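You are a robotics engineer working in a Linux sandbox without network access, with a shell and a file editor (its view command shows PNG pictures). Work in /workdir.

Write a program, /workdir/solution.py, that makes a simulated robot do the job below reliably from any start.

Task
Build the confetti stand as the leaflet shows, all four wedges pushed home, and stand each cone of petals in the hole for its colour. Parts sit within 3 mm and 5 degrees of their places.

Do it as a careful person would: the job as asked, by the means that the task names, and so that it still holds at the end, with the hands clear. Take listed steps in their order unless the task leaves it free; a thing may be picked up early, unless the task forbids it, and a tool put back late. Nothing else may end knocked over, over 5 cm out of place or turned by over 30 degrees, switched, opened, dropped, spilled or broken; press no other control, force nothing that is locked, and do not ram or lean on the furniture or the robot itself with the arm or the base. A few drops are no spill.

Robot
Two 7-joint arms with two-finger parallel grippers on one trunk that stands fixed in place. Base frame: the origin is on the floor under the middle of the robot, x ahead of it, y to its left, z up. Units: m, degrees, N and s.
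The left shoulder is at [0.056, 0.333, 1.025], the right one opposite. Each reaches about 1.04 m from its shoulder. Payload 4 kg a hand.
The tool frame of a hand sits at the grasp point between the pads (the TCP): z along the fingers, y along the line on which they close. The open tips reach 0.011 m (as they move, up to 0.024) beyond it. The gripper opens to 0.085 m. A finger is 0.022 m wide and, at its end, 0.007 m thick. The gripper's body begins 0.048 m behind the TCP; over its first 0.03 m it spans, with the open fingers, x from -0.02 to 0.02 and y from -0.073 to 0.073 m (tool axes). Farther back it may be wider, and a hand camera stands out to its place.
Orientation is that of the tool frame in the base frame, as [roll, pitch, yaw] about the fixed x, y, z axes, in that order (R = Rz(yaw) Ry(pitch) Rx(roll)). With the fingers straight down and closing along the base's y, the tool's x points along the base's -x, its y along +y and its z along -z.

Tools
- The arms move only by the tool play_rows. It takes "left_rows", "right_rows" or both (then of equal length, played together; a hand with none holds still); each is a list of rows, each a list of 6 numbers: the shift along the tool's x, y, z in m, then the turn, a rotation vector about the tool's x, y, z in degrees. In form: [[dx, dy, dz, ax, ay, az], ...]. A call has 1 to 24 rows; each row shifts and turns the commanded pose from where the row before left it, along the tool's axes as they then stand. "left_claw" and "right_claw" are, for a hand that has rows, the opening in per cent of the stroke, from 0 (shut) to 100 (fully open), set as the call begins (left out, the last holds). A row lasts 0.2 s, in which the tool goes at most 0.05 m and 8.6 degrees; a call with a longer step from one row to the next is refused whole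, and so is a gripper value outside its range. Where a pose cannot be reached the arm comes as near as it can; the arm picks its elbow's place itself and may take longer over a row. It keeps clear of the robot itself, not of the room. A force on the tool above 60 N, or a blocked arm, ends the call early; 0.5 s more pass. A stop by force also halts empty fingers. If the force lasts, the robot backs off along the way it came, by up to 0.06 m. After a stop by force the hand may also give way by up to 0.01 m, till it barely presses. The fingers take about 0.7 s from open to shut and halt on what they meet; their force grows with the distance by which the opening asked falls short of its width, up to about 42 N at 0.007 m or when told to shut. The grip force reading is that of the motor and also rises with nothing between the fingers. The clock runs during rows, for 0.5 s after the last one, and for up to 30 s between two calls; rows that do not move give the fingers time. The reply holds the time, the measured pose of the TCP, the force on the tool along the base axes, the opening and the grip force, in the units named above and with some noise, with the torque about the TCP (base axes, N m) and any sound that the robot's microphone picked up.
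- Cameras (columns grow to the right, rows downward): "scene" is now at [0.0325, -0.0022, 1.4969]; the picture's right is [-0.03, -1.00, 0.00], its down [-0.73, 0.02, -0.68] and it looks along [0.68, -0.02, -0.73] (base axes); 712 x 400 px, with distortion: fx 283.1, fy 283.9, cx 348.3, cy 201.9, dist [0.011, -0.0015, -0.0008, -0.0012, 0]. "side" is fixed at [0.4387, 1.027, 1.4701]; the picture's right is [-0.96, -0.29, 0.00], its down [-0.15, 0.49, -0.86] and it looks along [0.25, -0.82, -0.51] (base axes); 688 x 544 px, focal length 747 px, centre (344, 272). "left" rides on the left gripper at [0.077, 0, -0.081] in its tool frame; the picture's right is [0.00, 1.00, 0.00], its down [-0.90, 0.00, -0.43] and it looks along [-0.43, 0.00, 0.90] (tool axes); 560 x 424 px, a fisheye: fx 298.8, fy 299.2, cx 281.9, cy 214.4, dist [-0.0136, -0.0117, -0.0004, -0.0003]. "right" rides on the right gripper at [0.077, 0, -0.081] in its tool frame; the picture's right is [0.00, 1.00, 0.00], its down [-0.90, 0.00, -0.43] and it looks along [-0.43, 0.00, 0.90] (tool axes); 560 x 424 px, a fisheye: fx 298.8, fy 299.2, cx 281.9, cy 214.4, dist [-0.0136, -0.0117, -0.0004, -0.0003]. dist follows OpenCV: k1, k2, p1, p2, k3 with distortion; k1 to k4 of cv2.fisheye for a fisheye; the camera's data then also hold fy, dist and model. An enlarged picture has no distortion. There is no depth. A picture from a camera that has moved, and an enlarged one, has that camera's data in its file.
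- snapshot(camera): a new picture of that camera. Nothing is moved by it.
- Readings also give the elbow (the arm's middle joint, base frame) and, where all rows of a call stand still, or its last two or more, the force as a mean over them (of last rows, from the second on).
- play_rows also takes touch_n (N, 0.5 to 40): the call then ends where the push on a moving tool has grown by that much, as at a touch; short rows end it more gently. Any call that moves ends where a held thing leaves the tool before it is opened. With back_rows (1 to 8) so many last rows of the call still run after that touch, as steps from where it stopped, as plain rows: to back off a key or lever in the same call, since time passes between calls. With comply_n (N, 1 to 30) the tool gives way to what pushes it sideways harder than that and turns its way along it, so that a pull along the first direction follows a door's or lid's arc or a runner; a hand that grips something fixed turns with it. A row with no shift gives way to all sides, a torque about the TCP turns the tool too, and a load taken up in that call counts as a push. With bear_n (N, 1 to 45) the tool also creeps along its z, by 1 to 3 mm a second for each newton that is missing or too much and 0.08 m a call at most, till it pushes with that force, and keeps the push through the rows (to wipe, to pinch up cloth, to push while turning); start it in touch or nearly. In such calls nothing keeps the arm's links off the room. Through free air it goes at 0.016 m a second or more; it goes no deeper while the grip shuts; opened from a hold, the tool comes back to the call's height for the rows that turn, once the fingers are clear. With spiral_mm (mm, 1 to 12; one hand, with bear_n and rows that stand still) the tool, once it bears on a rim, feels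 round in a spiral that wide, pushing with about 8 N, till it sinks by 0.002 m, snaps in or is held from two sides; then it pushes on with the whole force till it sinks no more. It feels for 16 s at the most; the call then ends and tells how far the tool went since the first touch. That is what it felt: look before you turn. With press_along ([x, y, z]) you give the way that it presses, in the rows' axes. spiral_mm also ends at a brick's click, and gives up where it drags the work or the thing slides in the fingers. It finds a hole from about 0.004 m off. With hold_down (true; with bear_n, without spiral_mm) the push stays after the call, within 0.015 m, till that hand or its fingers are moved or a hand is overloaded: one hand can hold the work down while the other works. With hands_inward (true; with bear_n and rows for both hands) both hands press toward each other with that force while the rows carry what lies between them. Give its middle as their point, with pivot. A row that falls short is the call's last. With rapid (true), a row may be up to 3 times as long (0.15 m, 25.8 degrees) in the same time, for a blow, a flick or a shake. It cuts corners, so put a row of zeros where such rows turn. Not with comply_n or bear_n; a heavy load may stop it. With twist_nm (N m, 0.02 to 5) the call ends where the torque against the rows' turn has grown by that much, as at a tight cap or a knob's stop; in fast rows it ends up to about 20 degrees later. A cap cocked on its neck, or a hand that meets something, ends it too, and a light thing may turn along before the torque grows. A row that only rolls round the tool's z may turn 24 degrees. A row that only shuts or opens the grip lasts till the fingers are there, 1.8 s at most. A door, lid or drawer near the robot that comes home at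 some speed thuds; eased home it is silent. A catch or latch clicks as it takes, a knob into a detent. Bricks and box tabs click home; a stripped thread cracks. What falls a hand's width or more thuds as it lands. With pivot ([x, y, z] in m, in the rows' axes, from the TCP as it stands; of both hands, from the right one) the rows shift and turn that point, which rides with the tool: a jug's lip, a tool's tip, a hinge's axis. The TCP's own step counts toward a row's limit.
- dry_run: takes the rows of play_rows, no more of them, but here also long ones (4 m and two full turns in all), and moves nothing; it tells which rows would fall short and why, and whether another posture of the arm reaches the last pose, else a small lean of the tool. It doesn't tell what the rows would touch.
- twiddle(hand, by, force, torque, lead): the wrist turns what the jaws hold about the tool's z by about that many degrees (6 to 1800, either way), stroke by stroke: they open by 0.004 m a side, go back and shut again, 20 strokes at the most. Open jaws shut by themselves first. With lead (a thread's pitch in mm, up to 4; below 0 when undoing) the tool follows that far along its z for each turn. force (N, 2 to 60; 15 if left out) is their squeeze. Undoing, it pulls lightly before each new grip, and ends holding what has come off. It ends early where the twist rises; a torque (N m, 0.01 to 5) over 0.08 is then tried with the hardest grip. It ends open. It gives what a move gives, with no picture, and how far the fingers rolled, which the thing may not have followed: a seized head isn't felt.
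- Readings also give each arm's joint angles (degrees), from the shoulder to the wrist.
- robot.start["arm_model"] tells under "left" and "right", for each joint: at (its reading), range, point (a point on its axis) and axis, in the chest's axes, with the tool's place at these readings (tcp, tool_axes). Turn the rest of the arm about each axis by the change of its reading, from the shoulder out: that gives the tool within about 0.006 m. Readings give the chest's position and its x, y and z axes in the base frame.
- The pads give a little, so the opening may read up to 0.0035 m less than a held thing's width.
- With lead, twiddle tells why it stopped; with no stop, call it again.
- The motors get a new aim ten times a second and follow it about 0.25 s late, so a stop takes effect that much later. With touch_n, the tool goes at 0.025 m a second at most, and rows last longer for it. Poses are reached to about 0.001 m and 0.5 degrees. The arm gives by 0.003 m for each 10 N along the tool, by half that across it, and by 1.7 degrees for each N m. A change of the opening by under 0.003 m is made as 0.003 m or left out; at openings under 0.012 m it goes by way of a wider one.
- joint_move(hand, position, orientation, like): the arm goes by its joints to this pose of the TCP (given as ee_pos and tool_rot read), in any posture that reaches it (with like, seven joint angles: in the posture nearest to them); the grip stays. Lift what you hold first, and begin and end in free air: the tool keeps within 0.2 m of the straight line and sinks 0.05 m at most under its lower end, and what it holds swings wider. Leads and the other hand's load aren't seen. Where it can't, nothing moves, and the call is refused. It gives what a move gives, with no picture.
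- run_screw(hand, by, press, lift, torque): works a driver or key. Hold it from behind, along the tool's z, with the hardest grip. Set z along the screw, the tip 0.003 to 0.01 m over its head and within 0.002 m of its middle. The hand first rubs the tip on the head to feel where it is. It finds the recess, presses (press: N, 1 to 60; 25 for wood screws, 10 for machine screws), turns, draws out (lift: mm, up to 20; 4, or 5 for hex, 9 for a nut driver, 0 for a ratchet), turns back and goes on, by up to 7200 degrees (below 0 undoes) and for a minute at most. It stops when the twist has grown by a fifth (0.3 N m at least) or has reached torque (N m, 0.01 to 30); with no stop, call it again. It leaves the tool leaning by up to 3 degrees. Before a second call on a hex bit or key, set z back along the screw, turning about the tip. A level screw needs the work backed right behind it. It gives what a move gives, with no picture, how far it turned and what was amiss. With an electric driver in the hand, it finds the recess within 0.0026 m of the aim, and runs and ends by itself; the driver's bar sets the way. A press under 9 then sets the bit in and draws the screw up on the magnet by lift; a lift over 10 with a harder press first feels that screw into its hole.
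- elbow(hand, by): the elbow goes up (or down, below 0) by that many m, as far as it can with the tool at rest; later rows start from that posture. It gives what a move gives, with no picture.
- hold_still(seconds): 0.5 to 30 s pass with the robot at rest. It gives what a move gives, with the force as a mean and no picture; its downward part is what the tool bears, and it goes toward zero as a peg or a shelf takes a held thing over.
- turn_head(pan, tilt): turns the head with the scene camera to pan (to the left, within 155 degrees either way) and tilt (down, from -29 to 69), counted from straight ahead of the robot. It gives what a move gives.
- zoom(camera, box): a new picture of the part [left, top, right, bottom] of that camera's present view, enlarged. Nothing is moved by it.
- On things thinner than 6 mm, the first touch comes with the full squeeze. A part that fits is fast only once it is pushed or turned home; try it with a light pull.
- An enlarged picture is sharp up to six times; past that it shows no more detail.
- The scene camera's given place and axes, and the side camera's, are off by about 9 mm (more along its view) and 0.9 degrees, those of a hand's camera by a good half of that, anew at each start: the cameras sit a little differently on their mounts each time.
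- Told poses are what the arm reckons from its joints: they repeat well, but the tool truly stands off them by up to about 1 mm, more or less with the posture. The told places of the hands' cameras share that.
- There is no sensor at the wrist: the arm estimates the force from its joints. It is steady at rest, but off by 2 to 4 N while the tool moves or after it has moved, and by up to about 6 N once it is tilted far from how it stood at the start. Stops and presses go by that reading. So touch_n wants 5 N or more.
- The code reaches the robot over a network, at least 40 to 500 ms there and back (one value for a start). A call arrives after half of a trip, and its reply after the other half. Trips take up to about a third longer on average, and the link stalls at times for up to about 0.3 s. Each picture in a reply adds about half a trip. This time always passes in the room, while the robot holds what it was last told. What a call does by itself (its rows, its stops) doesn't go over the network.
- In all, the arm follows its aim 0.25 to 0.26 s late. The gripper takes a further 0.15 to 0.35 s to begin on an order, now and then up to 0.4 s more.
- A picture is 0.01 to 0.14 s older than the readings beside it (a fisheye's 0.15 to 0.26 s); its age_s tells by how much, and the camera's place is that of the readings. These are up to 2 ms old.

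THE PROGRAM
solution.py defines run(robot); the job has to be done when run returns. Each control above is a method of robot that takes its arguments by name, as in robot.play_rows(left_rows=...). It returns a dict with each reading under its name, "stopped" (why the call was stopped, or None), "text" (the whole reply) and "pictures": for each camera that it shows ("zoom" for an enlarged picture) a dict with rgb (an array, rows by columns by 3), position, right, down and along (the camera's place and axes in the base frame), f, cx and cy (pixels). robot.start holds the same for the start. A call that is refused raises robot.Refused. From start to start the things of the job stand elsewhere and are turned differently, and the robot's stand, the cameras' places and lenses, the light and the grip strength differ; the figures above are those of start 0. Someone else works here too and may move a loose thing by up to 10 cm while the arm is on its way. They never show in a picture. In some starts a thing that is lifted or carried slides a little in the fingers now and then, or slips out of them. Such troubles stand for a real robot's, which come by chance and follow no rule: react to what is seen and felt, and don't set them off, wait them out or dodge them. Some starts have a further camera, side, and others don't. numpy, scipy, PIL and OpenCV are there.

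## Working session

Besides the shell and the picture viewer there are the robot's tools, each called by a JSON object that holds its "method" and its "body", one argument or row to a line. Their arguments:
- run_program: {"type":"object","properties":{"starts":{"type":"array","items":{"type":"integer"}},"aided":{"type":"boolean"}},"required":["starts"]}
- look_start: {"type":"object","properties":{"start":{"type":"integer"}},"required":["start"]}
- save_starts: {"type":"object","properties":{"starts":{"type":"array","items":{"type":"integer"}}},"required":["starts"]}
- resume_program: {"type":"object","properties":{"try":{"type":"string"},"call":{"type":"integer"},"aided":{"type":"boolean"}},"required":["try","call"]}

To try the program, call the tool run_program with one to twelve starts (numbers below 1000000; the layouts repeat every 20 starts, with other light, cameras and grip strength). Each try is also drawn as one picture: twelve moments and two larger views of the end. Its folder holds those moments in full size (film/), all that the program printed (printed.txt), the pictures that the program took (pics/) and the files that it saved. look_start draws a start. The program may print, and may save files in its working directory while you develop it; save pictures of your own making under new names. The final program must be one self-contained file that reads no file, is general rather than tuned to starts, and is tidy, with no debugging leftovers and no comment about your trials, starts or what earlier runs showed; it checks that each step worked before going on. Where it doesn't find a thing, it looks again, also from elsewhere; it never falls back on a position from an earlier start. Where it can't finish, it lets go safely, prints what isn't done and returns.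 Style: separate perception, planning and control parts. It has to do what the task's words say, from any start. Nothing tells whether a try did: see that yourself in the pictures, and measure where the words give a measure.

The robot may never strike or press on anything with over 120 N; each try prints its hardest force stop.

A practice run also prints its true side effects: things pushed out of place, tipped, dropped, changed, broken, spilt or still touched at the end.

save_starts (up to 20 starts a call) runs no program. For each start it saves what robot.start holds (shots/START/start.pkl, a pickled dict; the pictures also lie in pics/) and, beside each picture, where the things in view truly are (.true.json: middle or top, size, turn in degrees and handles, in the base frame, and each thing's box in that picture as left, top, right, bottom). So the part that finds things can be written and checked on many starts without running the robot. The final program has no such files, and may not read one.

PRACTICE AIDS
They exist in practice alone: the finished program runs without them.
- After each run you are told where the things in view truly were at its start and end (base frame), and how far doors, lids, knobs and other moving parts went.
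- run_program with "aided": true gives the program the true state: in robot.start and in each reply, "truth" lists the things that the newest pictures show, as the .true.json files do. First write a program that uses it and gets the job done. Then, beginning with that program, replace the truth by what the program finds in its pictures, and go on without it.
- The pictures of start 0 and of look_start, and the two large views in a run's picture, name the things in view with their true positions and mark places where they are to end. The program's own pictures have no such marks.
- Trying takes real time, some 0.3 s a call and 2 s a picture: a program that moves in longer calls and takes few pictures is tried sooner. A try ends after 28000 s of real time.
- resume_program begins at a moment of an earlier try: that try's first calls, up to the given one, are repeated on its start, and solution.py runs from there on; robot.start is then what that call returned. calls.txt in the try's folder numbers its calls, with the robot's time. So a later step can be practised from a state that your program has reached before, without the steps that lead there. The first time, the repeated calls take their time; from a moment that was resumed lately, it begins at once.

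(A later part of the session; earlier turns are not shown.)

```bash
                        putting = grip.leaving(35 * np.array(up))
                        moves += [(taking + ease + laying, (arm, part, grip, putting, T)) for ease, T in lying
                                  if (laying := planner.fit(arm, putting, part, shift(z=0.003) @ T)) > 0]
                if moves:
                    return max(moves, key=lambda move: move[0])[1]
        return None


# ======================================================================================
# The job
# ======================================================================================

class Job:
    """The steps of the leaflet, one after the other."""
    ATTEMPTS = 7
    STEPS = {"finding the kit": ("survey",),
             **{f"the {end} side": ("side", end) for end in ENDS},
             "the front rail": ("rail",),
             **{f"the {tier} shelf": ("shelf", tier) for tier in ("upper", "lower")},
             **{f"the {tier} {end} wedge": ("wedge", tier, end)
                for end in ("right", "left") for tier in ("upper", "lower")},
             "the sign": ("sign",),
             **{f"cone {k + 1} from the right on the {tier} shelf": ("cone", tier, y)
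                for tier in ("upper", "lower") for k, y in enumerate(HOLES[::-1])}}

    def __init__(self, robot):
        self.bench = Bench(robot)
        self.hands, self.machine, self.planner = Hands(self.bench), self.bench.machine, self.bench.machine.planner
        self.troubles = (Mishap, robot.Refused)
        self.pattern, self.colours = {}, {}          # the colour for each hole, and of each cone
        self.done = {}                               # for each step that is done, its part
        self.attempt = 0

    def run(self):
        for _ in range(2):
            if not all(self.step(title) for title in self.missing()) or self.inspect():
                break
        self.finish()
        print("Not done: " + ", ".join(self.missing()) if self.missing() else "The stand is built and filled.")

    def missing(self):
        return [title for title, step in self.STEPS.items() if step not in self.done]

    def step(self, title):
        """Tries a step till it is done, with a fresh look after each mishap. Returns whether it is."""
        step = self.STEPS[title]
        for self.attempt in range(self.ATTEMPTS):
            try:
                if self.attempt:
                    self.recover()
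                self.done[step] = getattr(self, step[0])(*step[1:])
                return True
            except self.troubles as trouble:
                print(f"{title}: {trouble}")
        return False

    def recover(self):
        machine, holder = self.machine, self.hands.holder()
        free = [arm for arm in machine.arms if arm is not holder]
        for arm in free:
            machine.withdraw(arm)
        for arm in free:
            machine.home(arm)
        if holder is not None and holder.held.name in ("wedge", "cone"):
            self.hands.put_back(holder)
            machine.home(holder)
        elif holder is not None:
            machine.stand_by(holder)
        if ("survey",) in self.done:
            self.bench.review()

    def finish(self):
        """Lets go of what is still held and takes both hands away."""
        for arm in self.machine.arms * 2:
            try:
                if arm.held is not None:
                    self.hands.put_back(arm)
                self.machine.withdraw(arm)
                self.machine.home(arm)
            except self.troubles as trouble:
                print(f"leaving: {trouble}")

    # ---- looking round ----

    def survey(self):
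        """Finds everything and reads the colours. Returns the base."""
        bench, machine = self.bench, self.machine
        bench.add([Thing("unseen", Shape([box((-300, 300), (-600, 600), (0, 220))], spacing=200), shift(0.8, 0, TABLE))])
        for arm in machine.arms:
            if not self.attempt:
                machine.unwind(arm)
        for arm in machine.arms:
            machine.home(arm)
        machine.face(*((0, 43), (3, 47), (-3, 40))[self.attempt % 3])
        bench.find_kit()
        bench.find_wedges(4)
        sign, leaflet, cones = bench.named("sign")[0], bench.named("leaflet")[0], bench.named("cone")
        face_sign(bench.views(["scene"], sign.corners), sign, bench.others([sign]))

        def read(cameras_for):
            for view in bench.views(cameras_for(leaflet.middle, (35, 50)), leaflet.corners):
                adjust([view], [leaflet], [Freedom([leaflet], (5, 5, 2, 0.3, 0.3, 2))], bench.things)
                self.pattern = read_leaflet(view, leaflet, bench.others([leaflet]))
            for view in bench.views(cameras_for(cones[4].T[:3, 3], (80, 65)), surroundings(cones, 0)):
                self.colours = read_cones(view, cones)
            return self.pattern and self.colours and sorted(self.pattern.values()) == sorted(self.colours.values())

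        if not read(lambda *_: ["scene"]) and not read(lambda target, downs: bench.hover(target, 0.38, downs)):
            raise Mishap("the cones' colours don't match the leaflet's")
        return bench.named("base")[0]

    def inspect(self):
        """Looks over the finished stand. A cone that is out of its hole is to be done again."""
        try:
            for arm in self.machine.arms:
                self.machine.home(arm)
        except self.troubles:
            return True
        stand = self.stand()
        support = self.bench.measure(self.bench.views(["scene"], surroundings(stand, 0.01)), stand)
        for step, part in list(self.done.items()):
            if step[0] == "cone" and support[part][0] < 0.3 and support[part][1] > 40:
                del self.done[step]
                part.lost_at = part.middle
        return not self.missing()

    def stand(self):
        return self.bench.present(self.done["survey", ])

    def loose(self, name):
        return [thing for thing in self.bench.named(name) if thing not in self.done.values() and not thing.lost]

    def between_sides(self, x, z):
        """The level pose midway between the same spot (mm) of both sides."""
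        left, right = (apply(self.done["side", end].T, np.array([x, 0, z]) * MM) for end in ENDS)
        return flat(*(left + right) / 2, np.degrees(np.arctan2(right[0] - left[0], left[1] - right[1])))

    def settle(self, part, seat, cameras):
        """Checks that a part that has been let go sits in its seat, from now on with the stand. Returns the part."""
        part.T = seat
        self.bench.regroup(part, self.done["survey", ])
        views = self.bench.views(cameras, np.vstack([part.corners, around(part.middle, 0.03)]))
        share = self.bench.measure(views, self.stand(), free=[part])[part][0]
        off = apart(part.T, seat)[0] if part.name == "cone" else misplacement(part, seat).max()
        if share < SEEN or off > 0.003:
            raise lose(part, "does not sit in its place")
        return part

    # ---- the plates ----

    def plate(self, name, seat, order):
        handling = HANDLING[name]
        uses = [(getattr(self.machine, hand), grip) for hand, grip in handling.uses]
        arm = self.hands.fetch(sorted(self.loose(name), key=order), uses, seat(), handling.spares)
        part, cameras = arm.held, self.hands.lower(arm, seat, self.stand())
        self.hands.release(arm)
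        return self.settle(part, seat(), cameras)

    def side(self, end):
        base = self.done["survey", ]
        return self.plate("side", lambda: base.T @ shift(y=ENDS[end] * SPAN * MM), lambda side: -side.middle[1])

    def rail(self):
        return self.plate("rail", lambda: self.between_sides(RAIL_NOTCH[0], RAIL_NOTCH[1] - BOARD_NOTCH_DEPTH), id)

    def shelf(self, tier):
        x, shoulder = TIERS[tier]
        return self.plate("shelf", lambda: shift(z=(SHELF_THICKNESS - TAB_HEIGHT) * MM)
                          @ self.between_sides(x, shoulder + TAB_HEIGHT), lambda shelf: shelf.middle[0])

    def sign(self):
        return self.plate("sign", lambda: self.between_sides(SIGN_NOTCH[0], SIGN_NOTCH[1] - BOARD_NOTCH_DEPTH), id)

    # ---- the wedges ----

    def wedge(self, tier, end):
        arm, side = getattr(self.machine, end), self.done["side", end]
        (x, shoulder), heading = TIERS[tier], 0 if end == "right" else 180

        def seat():
            return side.T @ flat(x * MM, ENDS[end] * 4.5 * MM, (shoulder + SHELF_THICKNESS) * MM, heading)

        def started(wedge):
            inside = inverse(seat()) @ wedge.T
            return np.all(np.abs(inside[:3, 3] - (0, -0.007, 0)) < (0.003, 0.011, 0.003)) and apart(inside, np.eye(4))[1] < 25

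        part = next(filter(started, self.loose("wedge")), None)
        lean = next((lean for lean in (25, 35)
                     if self.planner.fit(arm, wedge_grip(heading, lean), part, shift(z=0.02) @ seat()) > 3 * MM), 45)
        cameras = ["scene", end]
        if part is None:
            grip = wedge_grip(heading, lean)
            part = self.hands.wedge_for(arm, grip, self.loose("wedge"))
            self.hands.take(arm, part, grip)
            cameras = self.start_wedge(arm, seat, [side, self.done["shelf", tier]])
        self.pinch_wedge(arm, part, seat(), wedge_grip(heading, lean, y=-1.4, width=21, opening=58))
        return self.settle(part, seat(), cameras)

    def start_wedge(self, arm, seat, things):
        """Puts the tip of the held wedge into its hole and lets go. Returns the cameras that see it there."""
        hands, machine, part = self.hands, self.machine, arm.held
        machine.travel(arm, seat() @ shift(0, -0.028, 0.014) @ inverse(arm.grip), rest=2)
        cameras = hands.watch(arm, seat()[:3, 3])
        for _ in range(3):
            hands.line_up(arm, lambda: seat() @ shift(0, -0.021, 0.0015), cameras, [(0, 0.009, 0.004)], 0.032, things,
                          (0.9, 1.5, 1.2))
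            machine.feel(arm, seat() @ shift(0, -0.0145, 0.001) @ inverse(arm.grip), 0.002, 8)
            if (inverse(seat()) @ part.T)[1, 3] > -0.0165:
                hands.release(arm, 0.016)
                return cameras
            machine.go(arm, seat() @ shift(0, -0.026, 0.005) @ inverse(arm.grip), 0.004, rest=2)
        raise Mishap("the wedge did not go into its hole")

    def pinch_wedge(self, arm, part, seat, pinch):
        """Pushes a wedge home by closing the fingers on its head and on the far side of the tab."""
        machine = self.machine
        machine.travel(arm, pinch.at(seat, 1), opening=pinch.opening)
        machine.feel(arm, pinch.at(seat), 0.005)
        if apart(arm.T, pinch.at(seat))[0] > 0.003:
            raise lose(part, "is in the way of the fingers")
        for opening in (0.048, 0.040, 0.032, 0.026, 0):
            machine.fingers(arm, opening)
        machine.play(arm, [], rest=3)
        gap = arm.gap
        machine.fingers(arm, max(0.032, gap + 0.008))
        machine.go(arm, pinch.at(seat, 1), 0.012)
        if abs(gap - pinch.width) > 0.0012:
            raise lose(part, "did not go home")

    # ---- the cones ----

    def cone(self, tier, y):
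        machine, arm, shelf = self.machine, self.machine.left, self.done["shelf", tier]

        def seat():
            return shelf.T @ shift(0, y * MM, CONE_PROUD * MM)

        cones = [cone for cone in self.loose("cone") if self.colours[cone] == self.pattern[tier, y]]
        seated = next((cone for cone in cones if apart(cone.T, seat())[0] < 0.004), None)
        if seated is not None:
            return self.settle(seated, seat(), ["scene"])
        uses = []
        for lean in (40, 30, 50, 60):
            grips = [cone_grip(heading, lean) for heading in (-40, -30, -50, -20, -60)]
            eases = [self.planner.ease(arm, [grip.at(seat(), out) for out in (2.2, 1.4, 0.7, 0.3, 0)], 0.047)
                     for grip in grips]
            uses.append((max(eases).round(4), grips[np.argmax(np.round(eases, 4))]))
        uses = [(arm, grip) for ease, grip in sorted(uses, key=lambda use: -use[0]) if ease > -2 * MM]
        part = self.hands.fetch(cones, uses, seat(), lift=0.10).held
        machine.travel(arm, shift(z=0.10) @ seat() @ inverse(arm.grip), rest=2)
        region = np.vstack([part.corners, around(seat()[:3, 3], 0.04)])
        self.hands.check_load(arm, self.bench.views(["scene", "left"], region), [shelf])
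        machine.go(arm, shift(z=0.09) @ seat() @ inverse(arm.grip))
        machine.go(arm, shift(z=0.001) @ seat() @ inverse(arm.grip), 0.008)
        self.hands.release(arm, 0.047)
        return self.settle(part, seat(), ["scene", "left"])


def run(robot):
    Job(robot).run()
EOF
python3 -c "
import off" && echo ok
```

```text
ok
```

```bash
cd /workdir; ls; ls dev; wc -l dev/p*.py dev/dev_tail.py; cat dev/build.sh; cat dev/dev_tail.py
```

```text
dev
pics
runs
shots
solution.py
start0
build.sh
cal004.pkl
dev_tail.py
e1.py
e2.py
e3.py
e4.py
e5.py
e6.py
explib.py
g1.py
ik1.py
ik2.py
kin.py
lg
m1.py
m2.py
m3.py
m4.py
m5.py
m6.py
m7.py
mk.sh
mont.py
off.py
old
old_p3_swing.py
p0_head.py
p1_solids.py
p2_perception.py
p2b_finding.py
p3_planning.py
p4_control.py
p5_bench.py
p6_job.py
reach.py
show.py
t1.py
t10.py
t11.py
t12.py
t13.py
t2.py
t3.py
t4.py
t5.py
t6.py
t7.py
t8.py
t9.py
t_hand.py
tools.py
   101 dev/p0_head.py
   312 dev/p1_solids.py
   227 dev/p2_perception.py
   180 dev/p2b_finding.py
   419 dev/p3_planning.py
   200 dev/p4_control.py
   242 dev/p5_bench.py
   462 dev/p6_job.py
    94 dev/dev_tail.py
  2237 total
#!/bin/bash
# build.sh final | build.sh [RESUME] [STOP] [experiment file]
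cd /workdir/dev
if [ "$1" = final ]; then cat $(ls p[0-9]*_*.py | LC_ALL=C sort) > ../solution.py; exit; fi
{ cat $(ls p[0-9]*_*.py | LC_ALL=C sort); echo; echo "RESUME, STOP, VERBOSE, DUMP, EXPERIMENT = '$1', '$2', 1, ${DUMP:-0}, None"; cat dev_tail.py; [ -n "$3" ] && cat $3; } > ../solution.py
python3 -m pyflakes ../solution.py 2>/dev/null | head; python3 -c "import ast;ast.parse(open('../solution.py').read())"


# ================= development harness (not part of the final program) =================
import pickle, time, traceback, io, os
np.set_printoptions(suppress=True, precision=2, linewidth=200)
_T0 = time.time()
_log = open('log.txt', 'w'); _say = print
def print(*a, **k):
    k.pop('file', None); k['flush'] = True; _say(*a, file=_log, **k)
    if not str(a[0]).startswith((' ', '==')) or str(a[0]).startswith('== end'): _say(*[str(x)[-600:] for x in a])
def _six(T): return np.r_[T[:3, 3] * 1000, np.degrees(rotvec(T[:3, :3]))].round(1)
class _Proxy:
    def __init__(s, robot, n=0):
        s.last = robot.start
        s._r, s.n, s.start, s.Refused, s.truth, s.t = robot, n, robot.start, robot.Refused, None, 0
    def __getattr__(s, name):
        f = getattr(s._r, name)
        def call(**k):
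            s.n += 1
            try: r = f(**k)
            except s.Refused as e:
                s.n -= 1; print('  REFUSED', name, str(e)[:300]); raise
            if name == 'play_rows':
                with open('moves.pkl', 'ab') as o: pickle.dump((k, {a: b for a, b in s.last.items() if a.startswith(('left', 'right'))}, {a: b for a, b in r.items() if a.startswith(('left', 'right', 'stopped'))}), o)
            if 'left_ee_pos' in r: s.last = r
            if r.get('truth'): s.truth = r['truth']
            s.t = r.get('time', s.t)
            if name in ('play_rows', 'joint_move', 'hold_still') and VERBOSE:
                h = k.get('hand') or ('left' if 'left_rows' in k else 'right')
                extra = [l for l in r['text'].split('\n') if l and not l.startswith(('left_', 'right_', 'chest', 'head', 'time', 'left joints', 'right joints'))]
                opts = {a: (round(b, 1) if isinstance(b, float) else b) for a, b in k.items() if not a.endswith('rows') and name == 'play_rows'}
                print(f"  #{s.n} t={r['time']:.0f} {name[:5]} {h[0]} n={len(k.get(h + '_rows', []))} {opts or ''} p={(np.array(r[h + '_ee_pos']) * 1000).round(1)} F={np.array(r[h + '_ft_force'])} M={np.array(r[h + '_wrist_torque'])} gap={r[h + '_finger_gap'] * 1000:.1f}/{r[h + '_gripper_force']} q={np.round(r[h + '_joint angles']).astype(int)}", (r['stopped'] or '')[:90], ' | '.join(e for e in extra if not e.startswith('stopped in'))[:200])
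            return r
        return call
def _draw(v, things, scenery):
    im = v.rgb[:, :, ::-1].copy()
    im = np.clip(255 * (im / max(60., np.percentile(im, 98))) ** 0.7, 0, 255).astype(np.uint8)
    for t in things:
        for u in visible_edges(v, t, [*things, *scenery], 500)[1]:
            cv2.circle(im, tuple(np.round(u * 16).astype(int).tolist()), 7, (0, 255, 0), -1, cv2.LINE_AA, 4)
    return cv2.resize(im, (im.shape[1] * 400 // im.shape[0], 400), interpolation=cv2.INTER_AREA)
_measure = Bench.measure
def _measure_logged(self, views, things, *a, **k):
    n = self.machine.robot.n
    if DUMP: _dump((self, views, things, a, k), f'm{n:04d}.pkl')
    before = [t.T for t in things]
    s = _measure(self, views, things, *a, **k)
    print(f'  MEASURE #{n}', [v.camera[0] for v in views], *[f'{t.name}:{s[t][0]:.2f}/{s[t][1]}{_six(inverse(b) @ t.T) if apart(b, t.T)[0] > 4e-4 or apart(b, t.T)[1] > .3 else ""}' for t, b in zip(things, before) if s[t][1] and (t.name != 'cone' or len(things) < 4 or s[t][0] < .5 or apart(b, t.T)[0] > 1e-3)],
          *[f'off{x.name[0]}{((x.T - x.told)[:3, 3] * 1000).round(1)}' for x in self.machine.arms])
    if views: cv2.imwrite(f'm{n:04d}.jpg', np.hstack([_draw(v, things, self.things) for v in views]), [cv2.IMWRITE_JPEG_QUALITY, 88])
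    return s
Bench.measure = _measure_logged
_zoom = Machine.zoom
def _zoom_logged(self, *a, **k):
    v = _zoom(self, *a, **k)
    if DUMP and v is not None and self.robot.n < 60: pickle.dump(v.__dict__, open(f'v{self.robot.n:04d}.pkl', 'wb'))
    return v
Machine.zoom = _zoom_logged
_calibrate = calibrate
def calibrate(*a):
    m, s = _calibrate(*a); print('  calibrated', round(s, 2), {k: _six(v) for k, v in m.items()}, [_six(g[0].T) for g in a[1]]); return m, s
_misplacement = misplacement
def misplacement(thing, seat):
    m = _misplacement(thing, seat); print('  misplacement', thing.name, m * 1000, _six(inverse(seat) @ thing.T)); return m
def _shapes(): return {k: v for k, v in globals().items() if isinstance(v, Shape)}
class _P(pickle.Pickler):
    def persistent_id(s, o):
        if isinstance(o, _Proxy): return 'robot'
        if isinstance(o, Shape): return next((k for k, v in _shapes().items() if v is o), None)
        if isinstance(o, type) and globals().get(o.__name__) is o and o.__name__ in _OWN: return 'class:' + o.__name__
_OWN = [k for k, v in list(globals().items()) if isinstance(v, type) and v.__module__ == Thing.__module__]
def _dump(o, f):
    with open(f, 'wb') as h: _P(h).dump(o)
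def _load(f, robot=None):
    class U(pickle.Unpickler):
        def persistent_load(s, k): return robot if k == 'robot' else globals()[k.replace('class:', '')]
    return U(open(f, 'rb')).load()
_step = Job.step
def _step_logged(self):
    r = self.machine.robot
    print(f'== {self.steps[0][0]} at call {r.n} t={r.t:.0f} real={time.time() - _T0:.0f}', flush=True)
    _dump(self, f'ck{r.n:04d}.pkl')
    if STOP and self.steps[0][0].startswith(STOP): raise KeyboardInterrupt
    _step(self)
Job.step = _step_logged
def run(robot):
    if RESUME:
        p = _Proxy(robot, int(RESUME[-8:-4])); job = _load('/workdir/runs/' + RESUME, p); job.machine._read(robot.start); job.bench.__dict__.setdefault('origins', {})
    else:
        p = _Proxy(robot); job = Job(p)
    try: (EXPERIMENT or Job.run)(job)
    except KeyboardInterrupt: pass
    except Exception as e: print(' ' + traceback.format_exc()); print('FAILED', job.steps[0][0], repr(e))
    print(f'== end t={p.t:.0f} calls={p.n} real={time.time() - _T0:.0f} left: {len(job.steps)}')
```

```bash
cd /workdir/dev; cat p0_head.py p1_solids.py
```

```text
"""Builds the confetti stand from its leaflet and fills it with the cones of petals.

The file has five parts: geometry, models of the things, perception, planning and control,
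followed by the steps of the job. Lengths are in metres unless a name or a comment says mm.
"""
import itertools

import cv2
import numpy as np
from scipy.spatial import ConvexHull
from scipy.spatial.distance import cdist
from scipy.spatial.transform import Rotation

MM = 0.001


# ======================================================================================
# Geometry
# ======================================================================================

def pose(rotation=None, position=(0, 0, 0)):
    T = np.eye(4)
    if rotation is not None:
        T[:3, :3] = rotation
    T[:3, 3] = position
    return T


def shift(x=0.0, y=0.0, z=0.0):
    return pose(None, (x, y, z))


def rot(vector):
    return cv2.Rodrigues(np.asarray(vector, float))[0]


def rotvec(rotation):
    return Rotation.from_matrix(rotation).as_rotvec()


def rot_x(degrees):
    return rot([np.radians(degrees), 0, 0])


def rot_y(degrees):
    return rot([0, np.radians(degrees), 0])


def rot_z(degrees):
    return rot([0, 0, np.radians(degrees)])


def inverse(T):
    return np.linalg.inv(T)


def apply(T, points):
    return np.asarray(points, float) @ T[:3, :3].T + T[:3, 3]


def nudge(six):
    """The pose made of a shift and a rotation vector."""
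    return pose(rot(six[3:]), six[:3])


def flat(x, y, z, yaw):
    return pose(rot_z(yaw), (x, y, z))


def yaw_of(T):
    return np.degrees(np.arctan2(T[1, 0], T[0, 0]))


def wrap(degrees):
    return (degrees + 180) % 360 - 180


def unit(v):
    return v / np.maximum(np.linalg.norm(v, axis=-1, keepdims=True), 1e-12)


def apart(A, B):
    """Distance and angle (degrees) between two poses."""
    return np.linalg.norm(A[:3, 3] - B[:3, 3]), np.degrees(np.linalg.norm(rotvec(A[:3, :3].T @ B[:3, :3])))


def blend(A, B, share):
    turn = rotvec(A[:3, :3].T @ B[:3, :3])
    return pose(A[:3, :3] @ rot(turn * share), A[:3, 3] + (B[:3, 3] - A[:3, 3]) * share)


def tipping(up):
    """The least turn that brings that axis of a body upright."""
    axis = np.cross(up, (0, 0, 1))
    return rot(unit(axis if np.linalg.norm(axis) > 1e-6 else np.array([0, 1.0, 0])) * np.arccos(np.clip(up[2], -1, 1)))


def pointing(yaw, lean, roll=0.0):
    """Tool orientation: fingers down, leaning toward the heading yaw, camera on the upper side."""
    return rot_z(yaw) @ rot_y(-lean) @ np.diag([1.0, -1.0, -1.0]) @ rot_z(roll)



# ======================================================================================
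# Models of the things
# ======================================================================================

class Plate:
    """A flat outline with holes (mm), drawn out between two levels along the third axis (by names, or as rows)."""

    def __init__(self, outline, levels, axes="xyz", holes=()):
        self.loops = [self._wound(outline, 1)] + [self._wound(hole, -1) for hole in holes]
        self.levels = np.array(levels) * MM
        self.frame = np.eye(3)[["xyz".index(axis) for axis in axes]] if isinstance(axes, str) else axes
        self.starts = np.vstack(self.loops)
        self.runs = np.vstack([np.roll(loop, -1, 0) - loop for loop in self.loops])
        self.corners = np.vstack([np.c_[self.loops[0], np.full(len(self.loops[0]), level)]
                                  for level in self.levels]) @ self.frame

    @staticmethod
    def _wound(points, sense):
        loop = np.array(points, float) * MM
        area = np.sum(loop[:, 0] * np.roll(loop[:, 1], -1) - loop[:, 1] * np.roll(loop[:, 0], -1))
        return loop if area * sense > 0 else loop[::-1]

    def edges(self):
        """Yields each edge as its two ends and the normals of its two faces."""
        for loop in self.loops:
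            ahead = np.roll(loop, -1, 0)
            runs = unit(ahead - loop)
            walls = np.c_[runs[:, 1], -runs[:, 0], np.zeros(len(loop))]
            for i in range(len(loop)):
                for level, cap in zip(self.levels, (-1.0, 1.0)):
                    yield np.array([[*loop[i], level], [*ahead[i], level], walls[i], [0, 0, cap]]) @ self.frame
                if walls[i] @ walls[i - 1] < 0.9:
                    yield np.array([[*loop[i], self.levels[0]], [*loop[i], self.levels[1]],
                                    walls[i], walls[i - 1]]) @ self.frame

    def hides(self, points, eye):
        """Whether the plate lies between each point and the eye."""
        points, eye = points @ self.frame.T, self.frame @ eye
        rays = eye - points
        depth = np.where(np.abs(rays[:, 2:]) < 1e-9, 1e-9, rays[:, 2:])
        cuts = np.clip(np.sort((self.levels - points[:, 2:]) / depth, axis=1), 0, 1)
        near = points[:, :2] + cuts[:, :1] * rays[:, :2]
        far = points[:, :2] + cuts[:, 1:] * rays[:, :2]
        close = (cuts[:, 1] > cuts[:, 0]) & np.all(np.maximum(near, far) >= self.starts.min(0), 1) \
            & np.all(np.minimum(near, far) <= self.starts.max(0), 1)
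        offset = self.starts - near[close, None]
        run = (far - near)[close, None] + 1e-9
        det = run[..., 0] * self.runs[:, 1] - run[..., 1] * self.runs[:, 0] + 1e-30
        on_ray = (offset[..., 0] * self.runs[:, 1] - offset[..., 1] * self.runs[:, 0]) / det
        on_edge = (offset[..., 0] * run[..., 1] - offset[..., 1] * run[..., 0]) / det
        crossed = (on_edge >= 0) & (on_edge < 1) & (on_ray > 0)
        hidden = np.zeros(len(points), bool)
        hidden[close] = (crossed & (on_ray < 1)).any(1) | (crossed.sum(1) % 2 == 1)
        return hidden


class Hull:
    """The convex body around some points (mm)."""

    def __init__(self, points):
        self.corners = np.array(points, float) * MM
        self.hull = ConvexHull(self.corners)
        self.planes = np.unique(self.hull.equations.round(9), axis=0)

    def edges(self):
        normals = self.hull.equations[:, :3]
        for i, neighbours in enumerate(self.hull.neighbors):
            for k, j in enumerate(neighbours):
                if j > i and normals[i] @ normals[j] < 0.999:
                    yield np.vstack([self.corners[np.delete(self.hull.simplices[i], k)], normals[i], normals[j]])

    def hides(self, points, eye):
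        outside = points @ self.planes[:, :3].T + self.planes[:, 3]
        rate = (eye - points) @ self.planes[:, :3].T + 1e-15
        cut = -outside / rate
        enters = np.where(rate < 0, cut, 0).max(1)
        leaves = np.where(rate > 0, cut, 1).min(1)
        return np.maximum(enters, 0) < np.minimum(leaves, 1)


class Shape:
    """A rigid body: solids with points along their edges to see it by, and blocks to keep clear of.

    A block is (x range, y range, z range, radius of its upright edges) in mm; left out, each solid gives one.
    """

    def __init__(self, solids, blocks=None, spacing=1.5, keep=None):
        self.solids = solids
        every = np.vstack([solid.corners for solid in solids])
        self.corners = np.array(list(itertools.product(*zip(every.min(0), every.max(0)))))
        self.middle = self.corners.mean(0)
        self.radius = np.linalg.norm(self.corners[0] - self.middle)
        samples = []
        for start, end, face_a, face_b in itertools.chain(*(solid.edges() for solid in solids)):
            count = max(1, round(np.linalg.norm(end - start) / (spacing * MM)))
            samples += [[start + (end - start) * (i + 0.5) / count, unit(end - start), face_a, face_b]
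                        for i in range(count)]
        samples = np.array(samples)
        if keep is not None:
            samples = samples[keep(*samples[:, 0].T / MM)]
        # Any leading share of the points is spread over the whole body, with more weight on the rarer directions.
        ways = np.argmax(np.abs(samples[:, 1]), 1)
        samples = samples[np.argsort(np.arange(len(samples)) * 0.618034 % 1 * np.sqrt(np.bincount(ways)[ways]))]
        self.points, self.tangents, self.face_a, self.face_b = samples.transpose(1, 0, 2)
        self.spacing = spacing * MM
        blocks = blocks or [(*zip(solid.corners.min(0) / MM, solid.corners.max(0) / MM), 0) for solid in solids]
        spans = np.array([block[:3] for block in blocks], float) * MM
        self.block_middles, self.block_halves = spans.mean(2), (spans[..., 1] - spans[..., 0]) / 2
        self.block_rounding = np.array([block[3] for block in blocks]) * MM

    def hides(self, T, points, eye):
        """Whether the body, standing at T, lies between each point and the eye."""
        local = inverse(T)
        points, eye = apply(local, points), apply(local, eye)
        rays = unit(points - eye)
        near = np.linalg.norm(np.cross(rays, self.middle - eye), axis=1) < self.radius
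        hidden = np.zeros(len(points), bool)
        if near.any():
            hidden[near] = np.any([solid.hides(points[near], eye) for solid in self.solids], axis=0)
        return hidden

    def resting(self, up):
        """The body's pose when it lies with that axis up, on the plane z = 0 and with its middle over the origin."""
        turn = tipping(unit(np.array(up, float)))
        lowest = min((solid.corners @ turn[2]).min() for solid in self.solids)
        return pose(turn, (*-(turn @ self.middle)[:2], -lowest))

    def skin(self):
        """Points spread over the body, for keeping it clear of others while it is carried."""
        return self.points[:max(40, int(len(self.points) * self.spacing / 0.012))]


class Thing:
    """A body somewhere in the room."""

    def __init__(self, name, shape, T):
        self.name, self.shape, self.T = name, shape, T
        self.origin = None                           # where a hand last took it from
        self.lost_at = None                          # while it is lost: the spot to look around

    @property
    def middle(self):
        return apply(self.T, self.shape.middle)

    @property
    def corners(self):
        return apply(self.T, self.shape.corners)

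    @property
    def up(self):
        """Which of its own axes points up."""
        k = np.argmax(np.abs(self.T[2, :3]))
        return tuple(int(np.sign(self.T[2, k]) * (i == k)) for i in range(3))

    @property
    def lost(self):
        return self.lost_at is not None


def distances(points, thing):
    """How far each point is from the blocks of a thing (below 0 inside); for far points, a bound from below."""
    shape = thing.shape
    local = apply(inverse(thing.T), points)
    found = np.linalg.norm(local - shape.middle, axis=1) - shape.radius
    near = found < 0.11
    beyond = np.abs(local[near, None] - shape.block_middles) - shape.block_halves
    sideways = beyond[..., :2] + shape.block_rounding[:, None]
    sideways = np.linalg.norm(np.maximum(sideways, 0), axis=2) + np.minimum(sideways.max(2), 0) - shape.block_rounding
    both = np.stack([sideways, beyond[..., 2]], 2)
    found[near] = (np.linalg.norm(np.maximum(both, 0), axis=2) + np.minimum(both.max(2), 0)).min(1)
    return found


def box(x, y, z):
    return Hull(list(itertools.product(x, y, z)))


def rectangle(u, v, half_u, half_v):
    return [(u - half_u, v - half_v), (u + half_u, v - half_v), (u + half_u, v + half_v), (u - half_u, v + half_v)]


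def circle(u, v, radius, count=32):
    angles = np.arange(count) * 2 * np.pi / count
    return list(zip(u + radius * np.cos(angles), v + radius * np.sin(angles)))


def bevelled(u, half, start, end, bevel, at_start):
    """A notch (bevelled where it starts) or a tab (bevelled where it ends) on an edge that runs along u."""
    way = np.sign(end - start)
    if at_start:
        flank = [(half + bevel[0], start), (half, start + way * bevel[1]), (half, end)]
    else:
        flank = [(half, start), (half, end - way * bevel[1]), (half - bevel[0], end)]
    return [(u - du, v) for du, v in flank] + [(u + du, v) for du, v in flank[::-1]]


# The kit, in mm. The stand's frame sits on top of the base: x to the back, y along the shelves.
TABLE = 0.74
SPAN = 135                                           # from the middle to each side
TIERS = {"lower": (-34, 86), "upper": (31, 126)}     # a tab's x and the shoulder under it
SHELF_THICKNESS, TAB_HEIGHT, TENON_DEPTH = 9, 29, 14
RAIL_NOTCH, SIGN_NOTCH = (-78, 20), (78, 169.4)      # x and floor of the notches in a side
NOTCH_DEPTH, BOARD_NOTCH_DEPTH = 16, 10
HOLES = [96, 48, 0, -48, -96]                        # along a shelf, from left to right as the robot sees it
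CONE_PROUD = 24.5                                    # a cone's rim over the board that holds it
TRAY_SPOTS = [(72 * i - 108, 72 * j) for i in range(3) for j in (1, 0, -1)] + [(108, 0)]


def make_side():
    (low_x, low_z), (up_x, up_z) = TIERS["lower"], TIERS["upper"]
    outline = [(-90, 0), (-90, 36), *bevelled(RAIL_NOTCH[0], 3, 36, RAIL_NOTCH[1], (2, 3), True), (-66, 36),
               (-66, low_z), *bevelled(low_x, 12, low_z, low_z + TAB_HEIGHT, (3, 3), False), (-0.8, low_z),
               (-0.8, up_z), *bevelled(up_x, 12, up_z, up_z + TAB_HEIGHT, (3, 3), False), (66.2, up_z),
               (66.2, 185), *bevelled(SIGN_NOTCH[0], 3, 185, SIGN_NOTCH[1], (2, 3), True), (90, 185),
               (90, 0), *bevelled(0, 40, 0, -TENON_DEPTH, (2, 2), False)[::-1]]
    holes = [rectangle(x, z + 13.7, 4.5, 5) for x, z in TIERS.values()]
    steps = [((-90, 90), 36), ((-66, 90), low_z), ((-1, 90), up_z), ((66, 90), 185),
             *(((x - 12, x + 12), z + TAB_HEIGHT) for x, z in TIERS.values())]
    return Shape([Plate(outline, (-4.5, 4.5), "xzy", holes)], [(x, (-4.5, 4.5), (0, top), 0) for x, top in steps])


def make_board(height):
    notches = [point for y in (-SPAN, SPAN) for point in bevelled(y, 5, 0, BOARD_NOTCH_DEPTH, (2, 3), True)]
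    return Shape([Plate([(-155, 0), *notches, (155, 0), (155, height), (-155, height)], (-2.5, 2.5), "yzx")])


BASE = Shape([Plate(rectangle(0, 0, 95, 170), (-22, 0), holes=[rectangle(0, y, 41, 5.4) for y in (-SPAN, SPAN)])])
SIDE = make_side()
RAIL, SIGN = make_board(30), make_board(52)
SHELF = Shape([Plate(rectangle(0, 0, 28, 170), (-SHELF_THICKNESS, 0),
                     holes=[circle(0, y, 16.5) for y in HOLES] + [rectangle(0, y, 12.7, 5.2) for y in (-SPAN, SPAN)])])
WEDGE = Shape([box((-7.7, 7.7), (-11.8, 0), (0, 14.6)),
               Hull([(x * sign, y, z) for x, y, *levels in ((4, 0, 0, 8.4), (4, 14, 0, 8), (2.6, 18.1, 1.2, 6.4))
                     for sign in (-1, 1) for z in levels])], spacing=0.5)
CONE = Shape([Hull([(*point, 0) for point in circle(0, 0, 20.8)] + [(*point, -110) for point in circle(0, 0, 1.5)])],
             [((-r, r), (-r, r), z, r) for r, z in ((21, (-12, 0)), (19, (-40, -12)), (14, (-110, -40)))],
             spacing=1.4, keep=lambda x, y, z: z > -105)
RACK = Shape([box((-95, 95), (-50, 50), (0, 20))])
HOLDER = Shape([box((-40, 40), (-165, 165), (0, 14))])
CARRIER = Shape([box((-65, 65), (-150, 150), (0, 6)), *(box((-65, 65), (y - 6, y + 6), (6, 14)) for y in (-120, 120))])
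TRAY = Shape([Plate(rectangle(0, 0, 138, 100.5), (86, 92)), box((-138, -132), (-100.5, 100.5), (0, 86)),
              box((132, 138), (-100.5, 100.5), (0, 86)), box((-138, 138), (-100.5, 100.5), (0, 5))],
             [((-138, 138), (-100.5, 100.5), (0, 92), 0)])

# The leaflet leans back on its foot. Its last panel shows the stand from above, here with the panel's middle and scale.
SHEET_AXES = np.array([[0, -1, 0], [0, 0, 1], [-1, 0, 0]]) @ rot_y(30).T
PLAN_MIDDLE, PLAN_SCALE = np.array([100.6, 45.2]), 0.361
LEAFLET = Shape([Plate(rectangle(0, 150, 210, 150), (-0.2, 0), SHEET_AXES,
                       [rectangle(*PLAN_MIDDLE, 170 * PLAN_SCALE, 95 * PLAN_SCALE),
                        *(rectangle(u, v, 49.8, 43) for u in (-151, -50.3, 50.3, 151) for v in (138.5, 226))])],
                [((25 * k, 165), (-210, 210), (-7, 44 * (k + 1)), 0) for k in range(6)], spacing=4)

# How the kit is laid out: each carrier, its height over the table, its usual heading, and the parts on it.
KIT = {
    "carrier": (CARRIER, 0, 0, [("shelf", SHELF, shift(x * MM, 0, 0.023)) for x in (-43, 43)]),
    "base": (BASE, 0.022, 0, []),
    "rack": (RACK, 0, 0, [("side", SIDE, shift(0, y * MM, 0.020)) for y in (30, -30)]),
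    "holder": (HOLDER, 0, -90, [("rail", RAIL, shift(-0.025, 0, 0.006)), ("sign", SIGN, shift(0.025, 0, 0.006))]),
    "tray": (TRAY, 0, 0, [("cone", CONE, shift(x * MM, y * MM, (92 + CONE_PROUD) * MM)) for x, y in TRAY_SPOTS]),
    "leaflet": (LEAFLET, 0.007, 0, []),
}


# The axes that may point up when a part has fallen: it lies, or leans on something.
UPRIGHT = (0, 0, 1)
RESTS = {
    "side": [(0, sign * across, up) for across, up in ((1, 0), (1, 0.3), (1, 0.8), (0.4, 1)) for sign in (1, -1)],
    "rail": [(1, 0, 0), (1, 0, 0.5), (1, 0, -0.5), (0.6, 0, 1)],
    "sign": [(1, 0, 0), (1, 0, 0.5), (1, 0, -0.5), (0.6, 0, 1)],
    "shelf": [UPRIGHT, (0.4, 0, 1)],
    "wedge": [UPRIGHT, (1, 0, 0), (-1, 0, 0), (0, 1, 0), (0, 0, -1)],
    "cone": [(1, 0, 0.175)],
}

# The turns in its own frame that leave a part as it is.
HALF_TURN = pose(rot_z(180))
SHELF_FLIP = pose(rot_y(180), (0, 0, -SHELF_THICKNESS * MM))
SYMMETRIES = {
    "side": [np.eye(4)],
    "rail": [np.eye(4), HALF_TURN],
    "sign": [np.eye(4)],
    "shelf": [np.eye(4), HALF_TURN, SHELF_FLIP, SHELF_FLIP @ HALF_TURN],
    "cone": [pose(rot_z(angle)) for angle in range(0, 360, 15)],
}


def fingertip(gap):
    """How far the fingers reach beyond the TCP at that opening."""
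    return np.sqrt(0.0575 ** 2 - (gap / 2 - 0.0057) ** 2) - 0.0335


def hand_spheres(gap):
    """The gripper at that opening as spheres (x, y, z, radius) in the tool frame."""
    half, tip = gap / MM / 2, fingertip(gap) / MM
    knuckle = np.array([half + 7.5, tip - 44])
    swing = np.arctan2(knuckle[1] + 77.5, knuckle[0] - 13.2) - np.arctan2(44, 37) - 0.12
    crank = np.array([30.6 + 31.7 * np.cos(swing), -83.5 + 31.7 * np.sin(swing)])
    heel = knuckle + (18, -6.5)
    links = [((half + 3.5, tip - 3.5), (half + 3.5, tip - 34), 3.5, (-7.5, 0, 7.5)),
             ((half + 8, tip - 13), (half + 8, tip - 36), 4, (-5, 5)),
             ((half + 10, tip - 40), heel, 7, (-7, 7)),
             (knuckle, (13.2, -77.5), 6.5, (-13, 0, 13)),
             (heel, crank, 7, (-7, 7)),
             (crank, (30.6, -83.5), 8, (-7, 7))]
    spheres = [(x, side * y, z, radius) for start, end, radius, across in links for x in across for side in (-1, 1)
               for y, z in np.linspace(start, end, 1 + round(np.hypot(*np.subtract(end, start)) / (1.3 * radius)))]
    spheres += [(0, y, -68, 20) for y in (-20, 0, 20)] + [(0, 0, z, 44) for z in range(-108, -310, -25)]
    spheres += [(-44, y, z, 18) for y in (-6, 6) for z in (-90, -106)] + [(52, 0, -105, 12)]
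    spheres += [(82, y, -97, 22) for y in (-8, 8)] + [(55, y, -149, 25) for y in (-25, 0, 25)]
    return np.array(spheres) * MM
```

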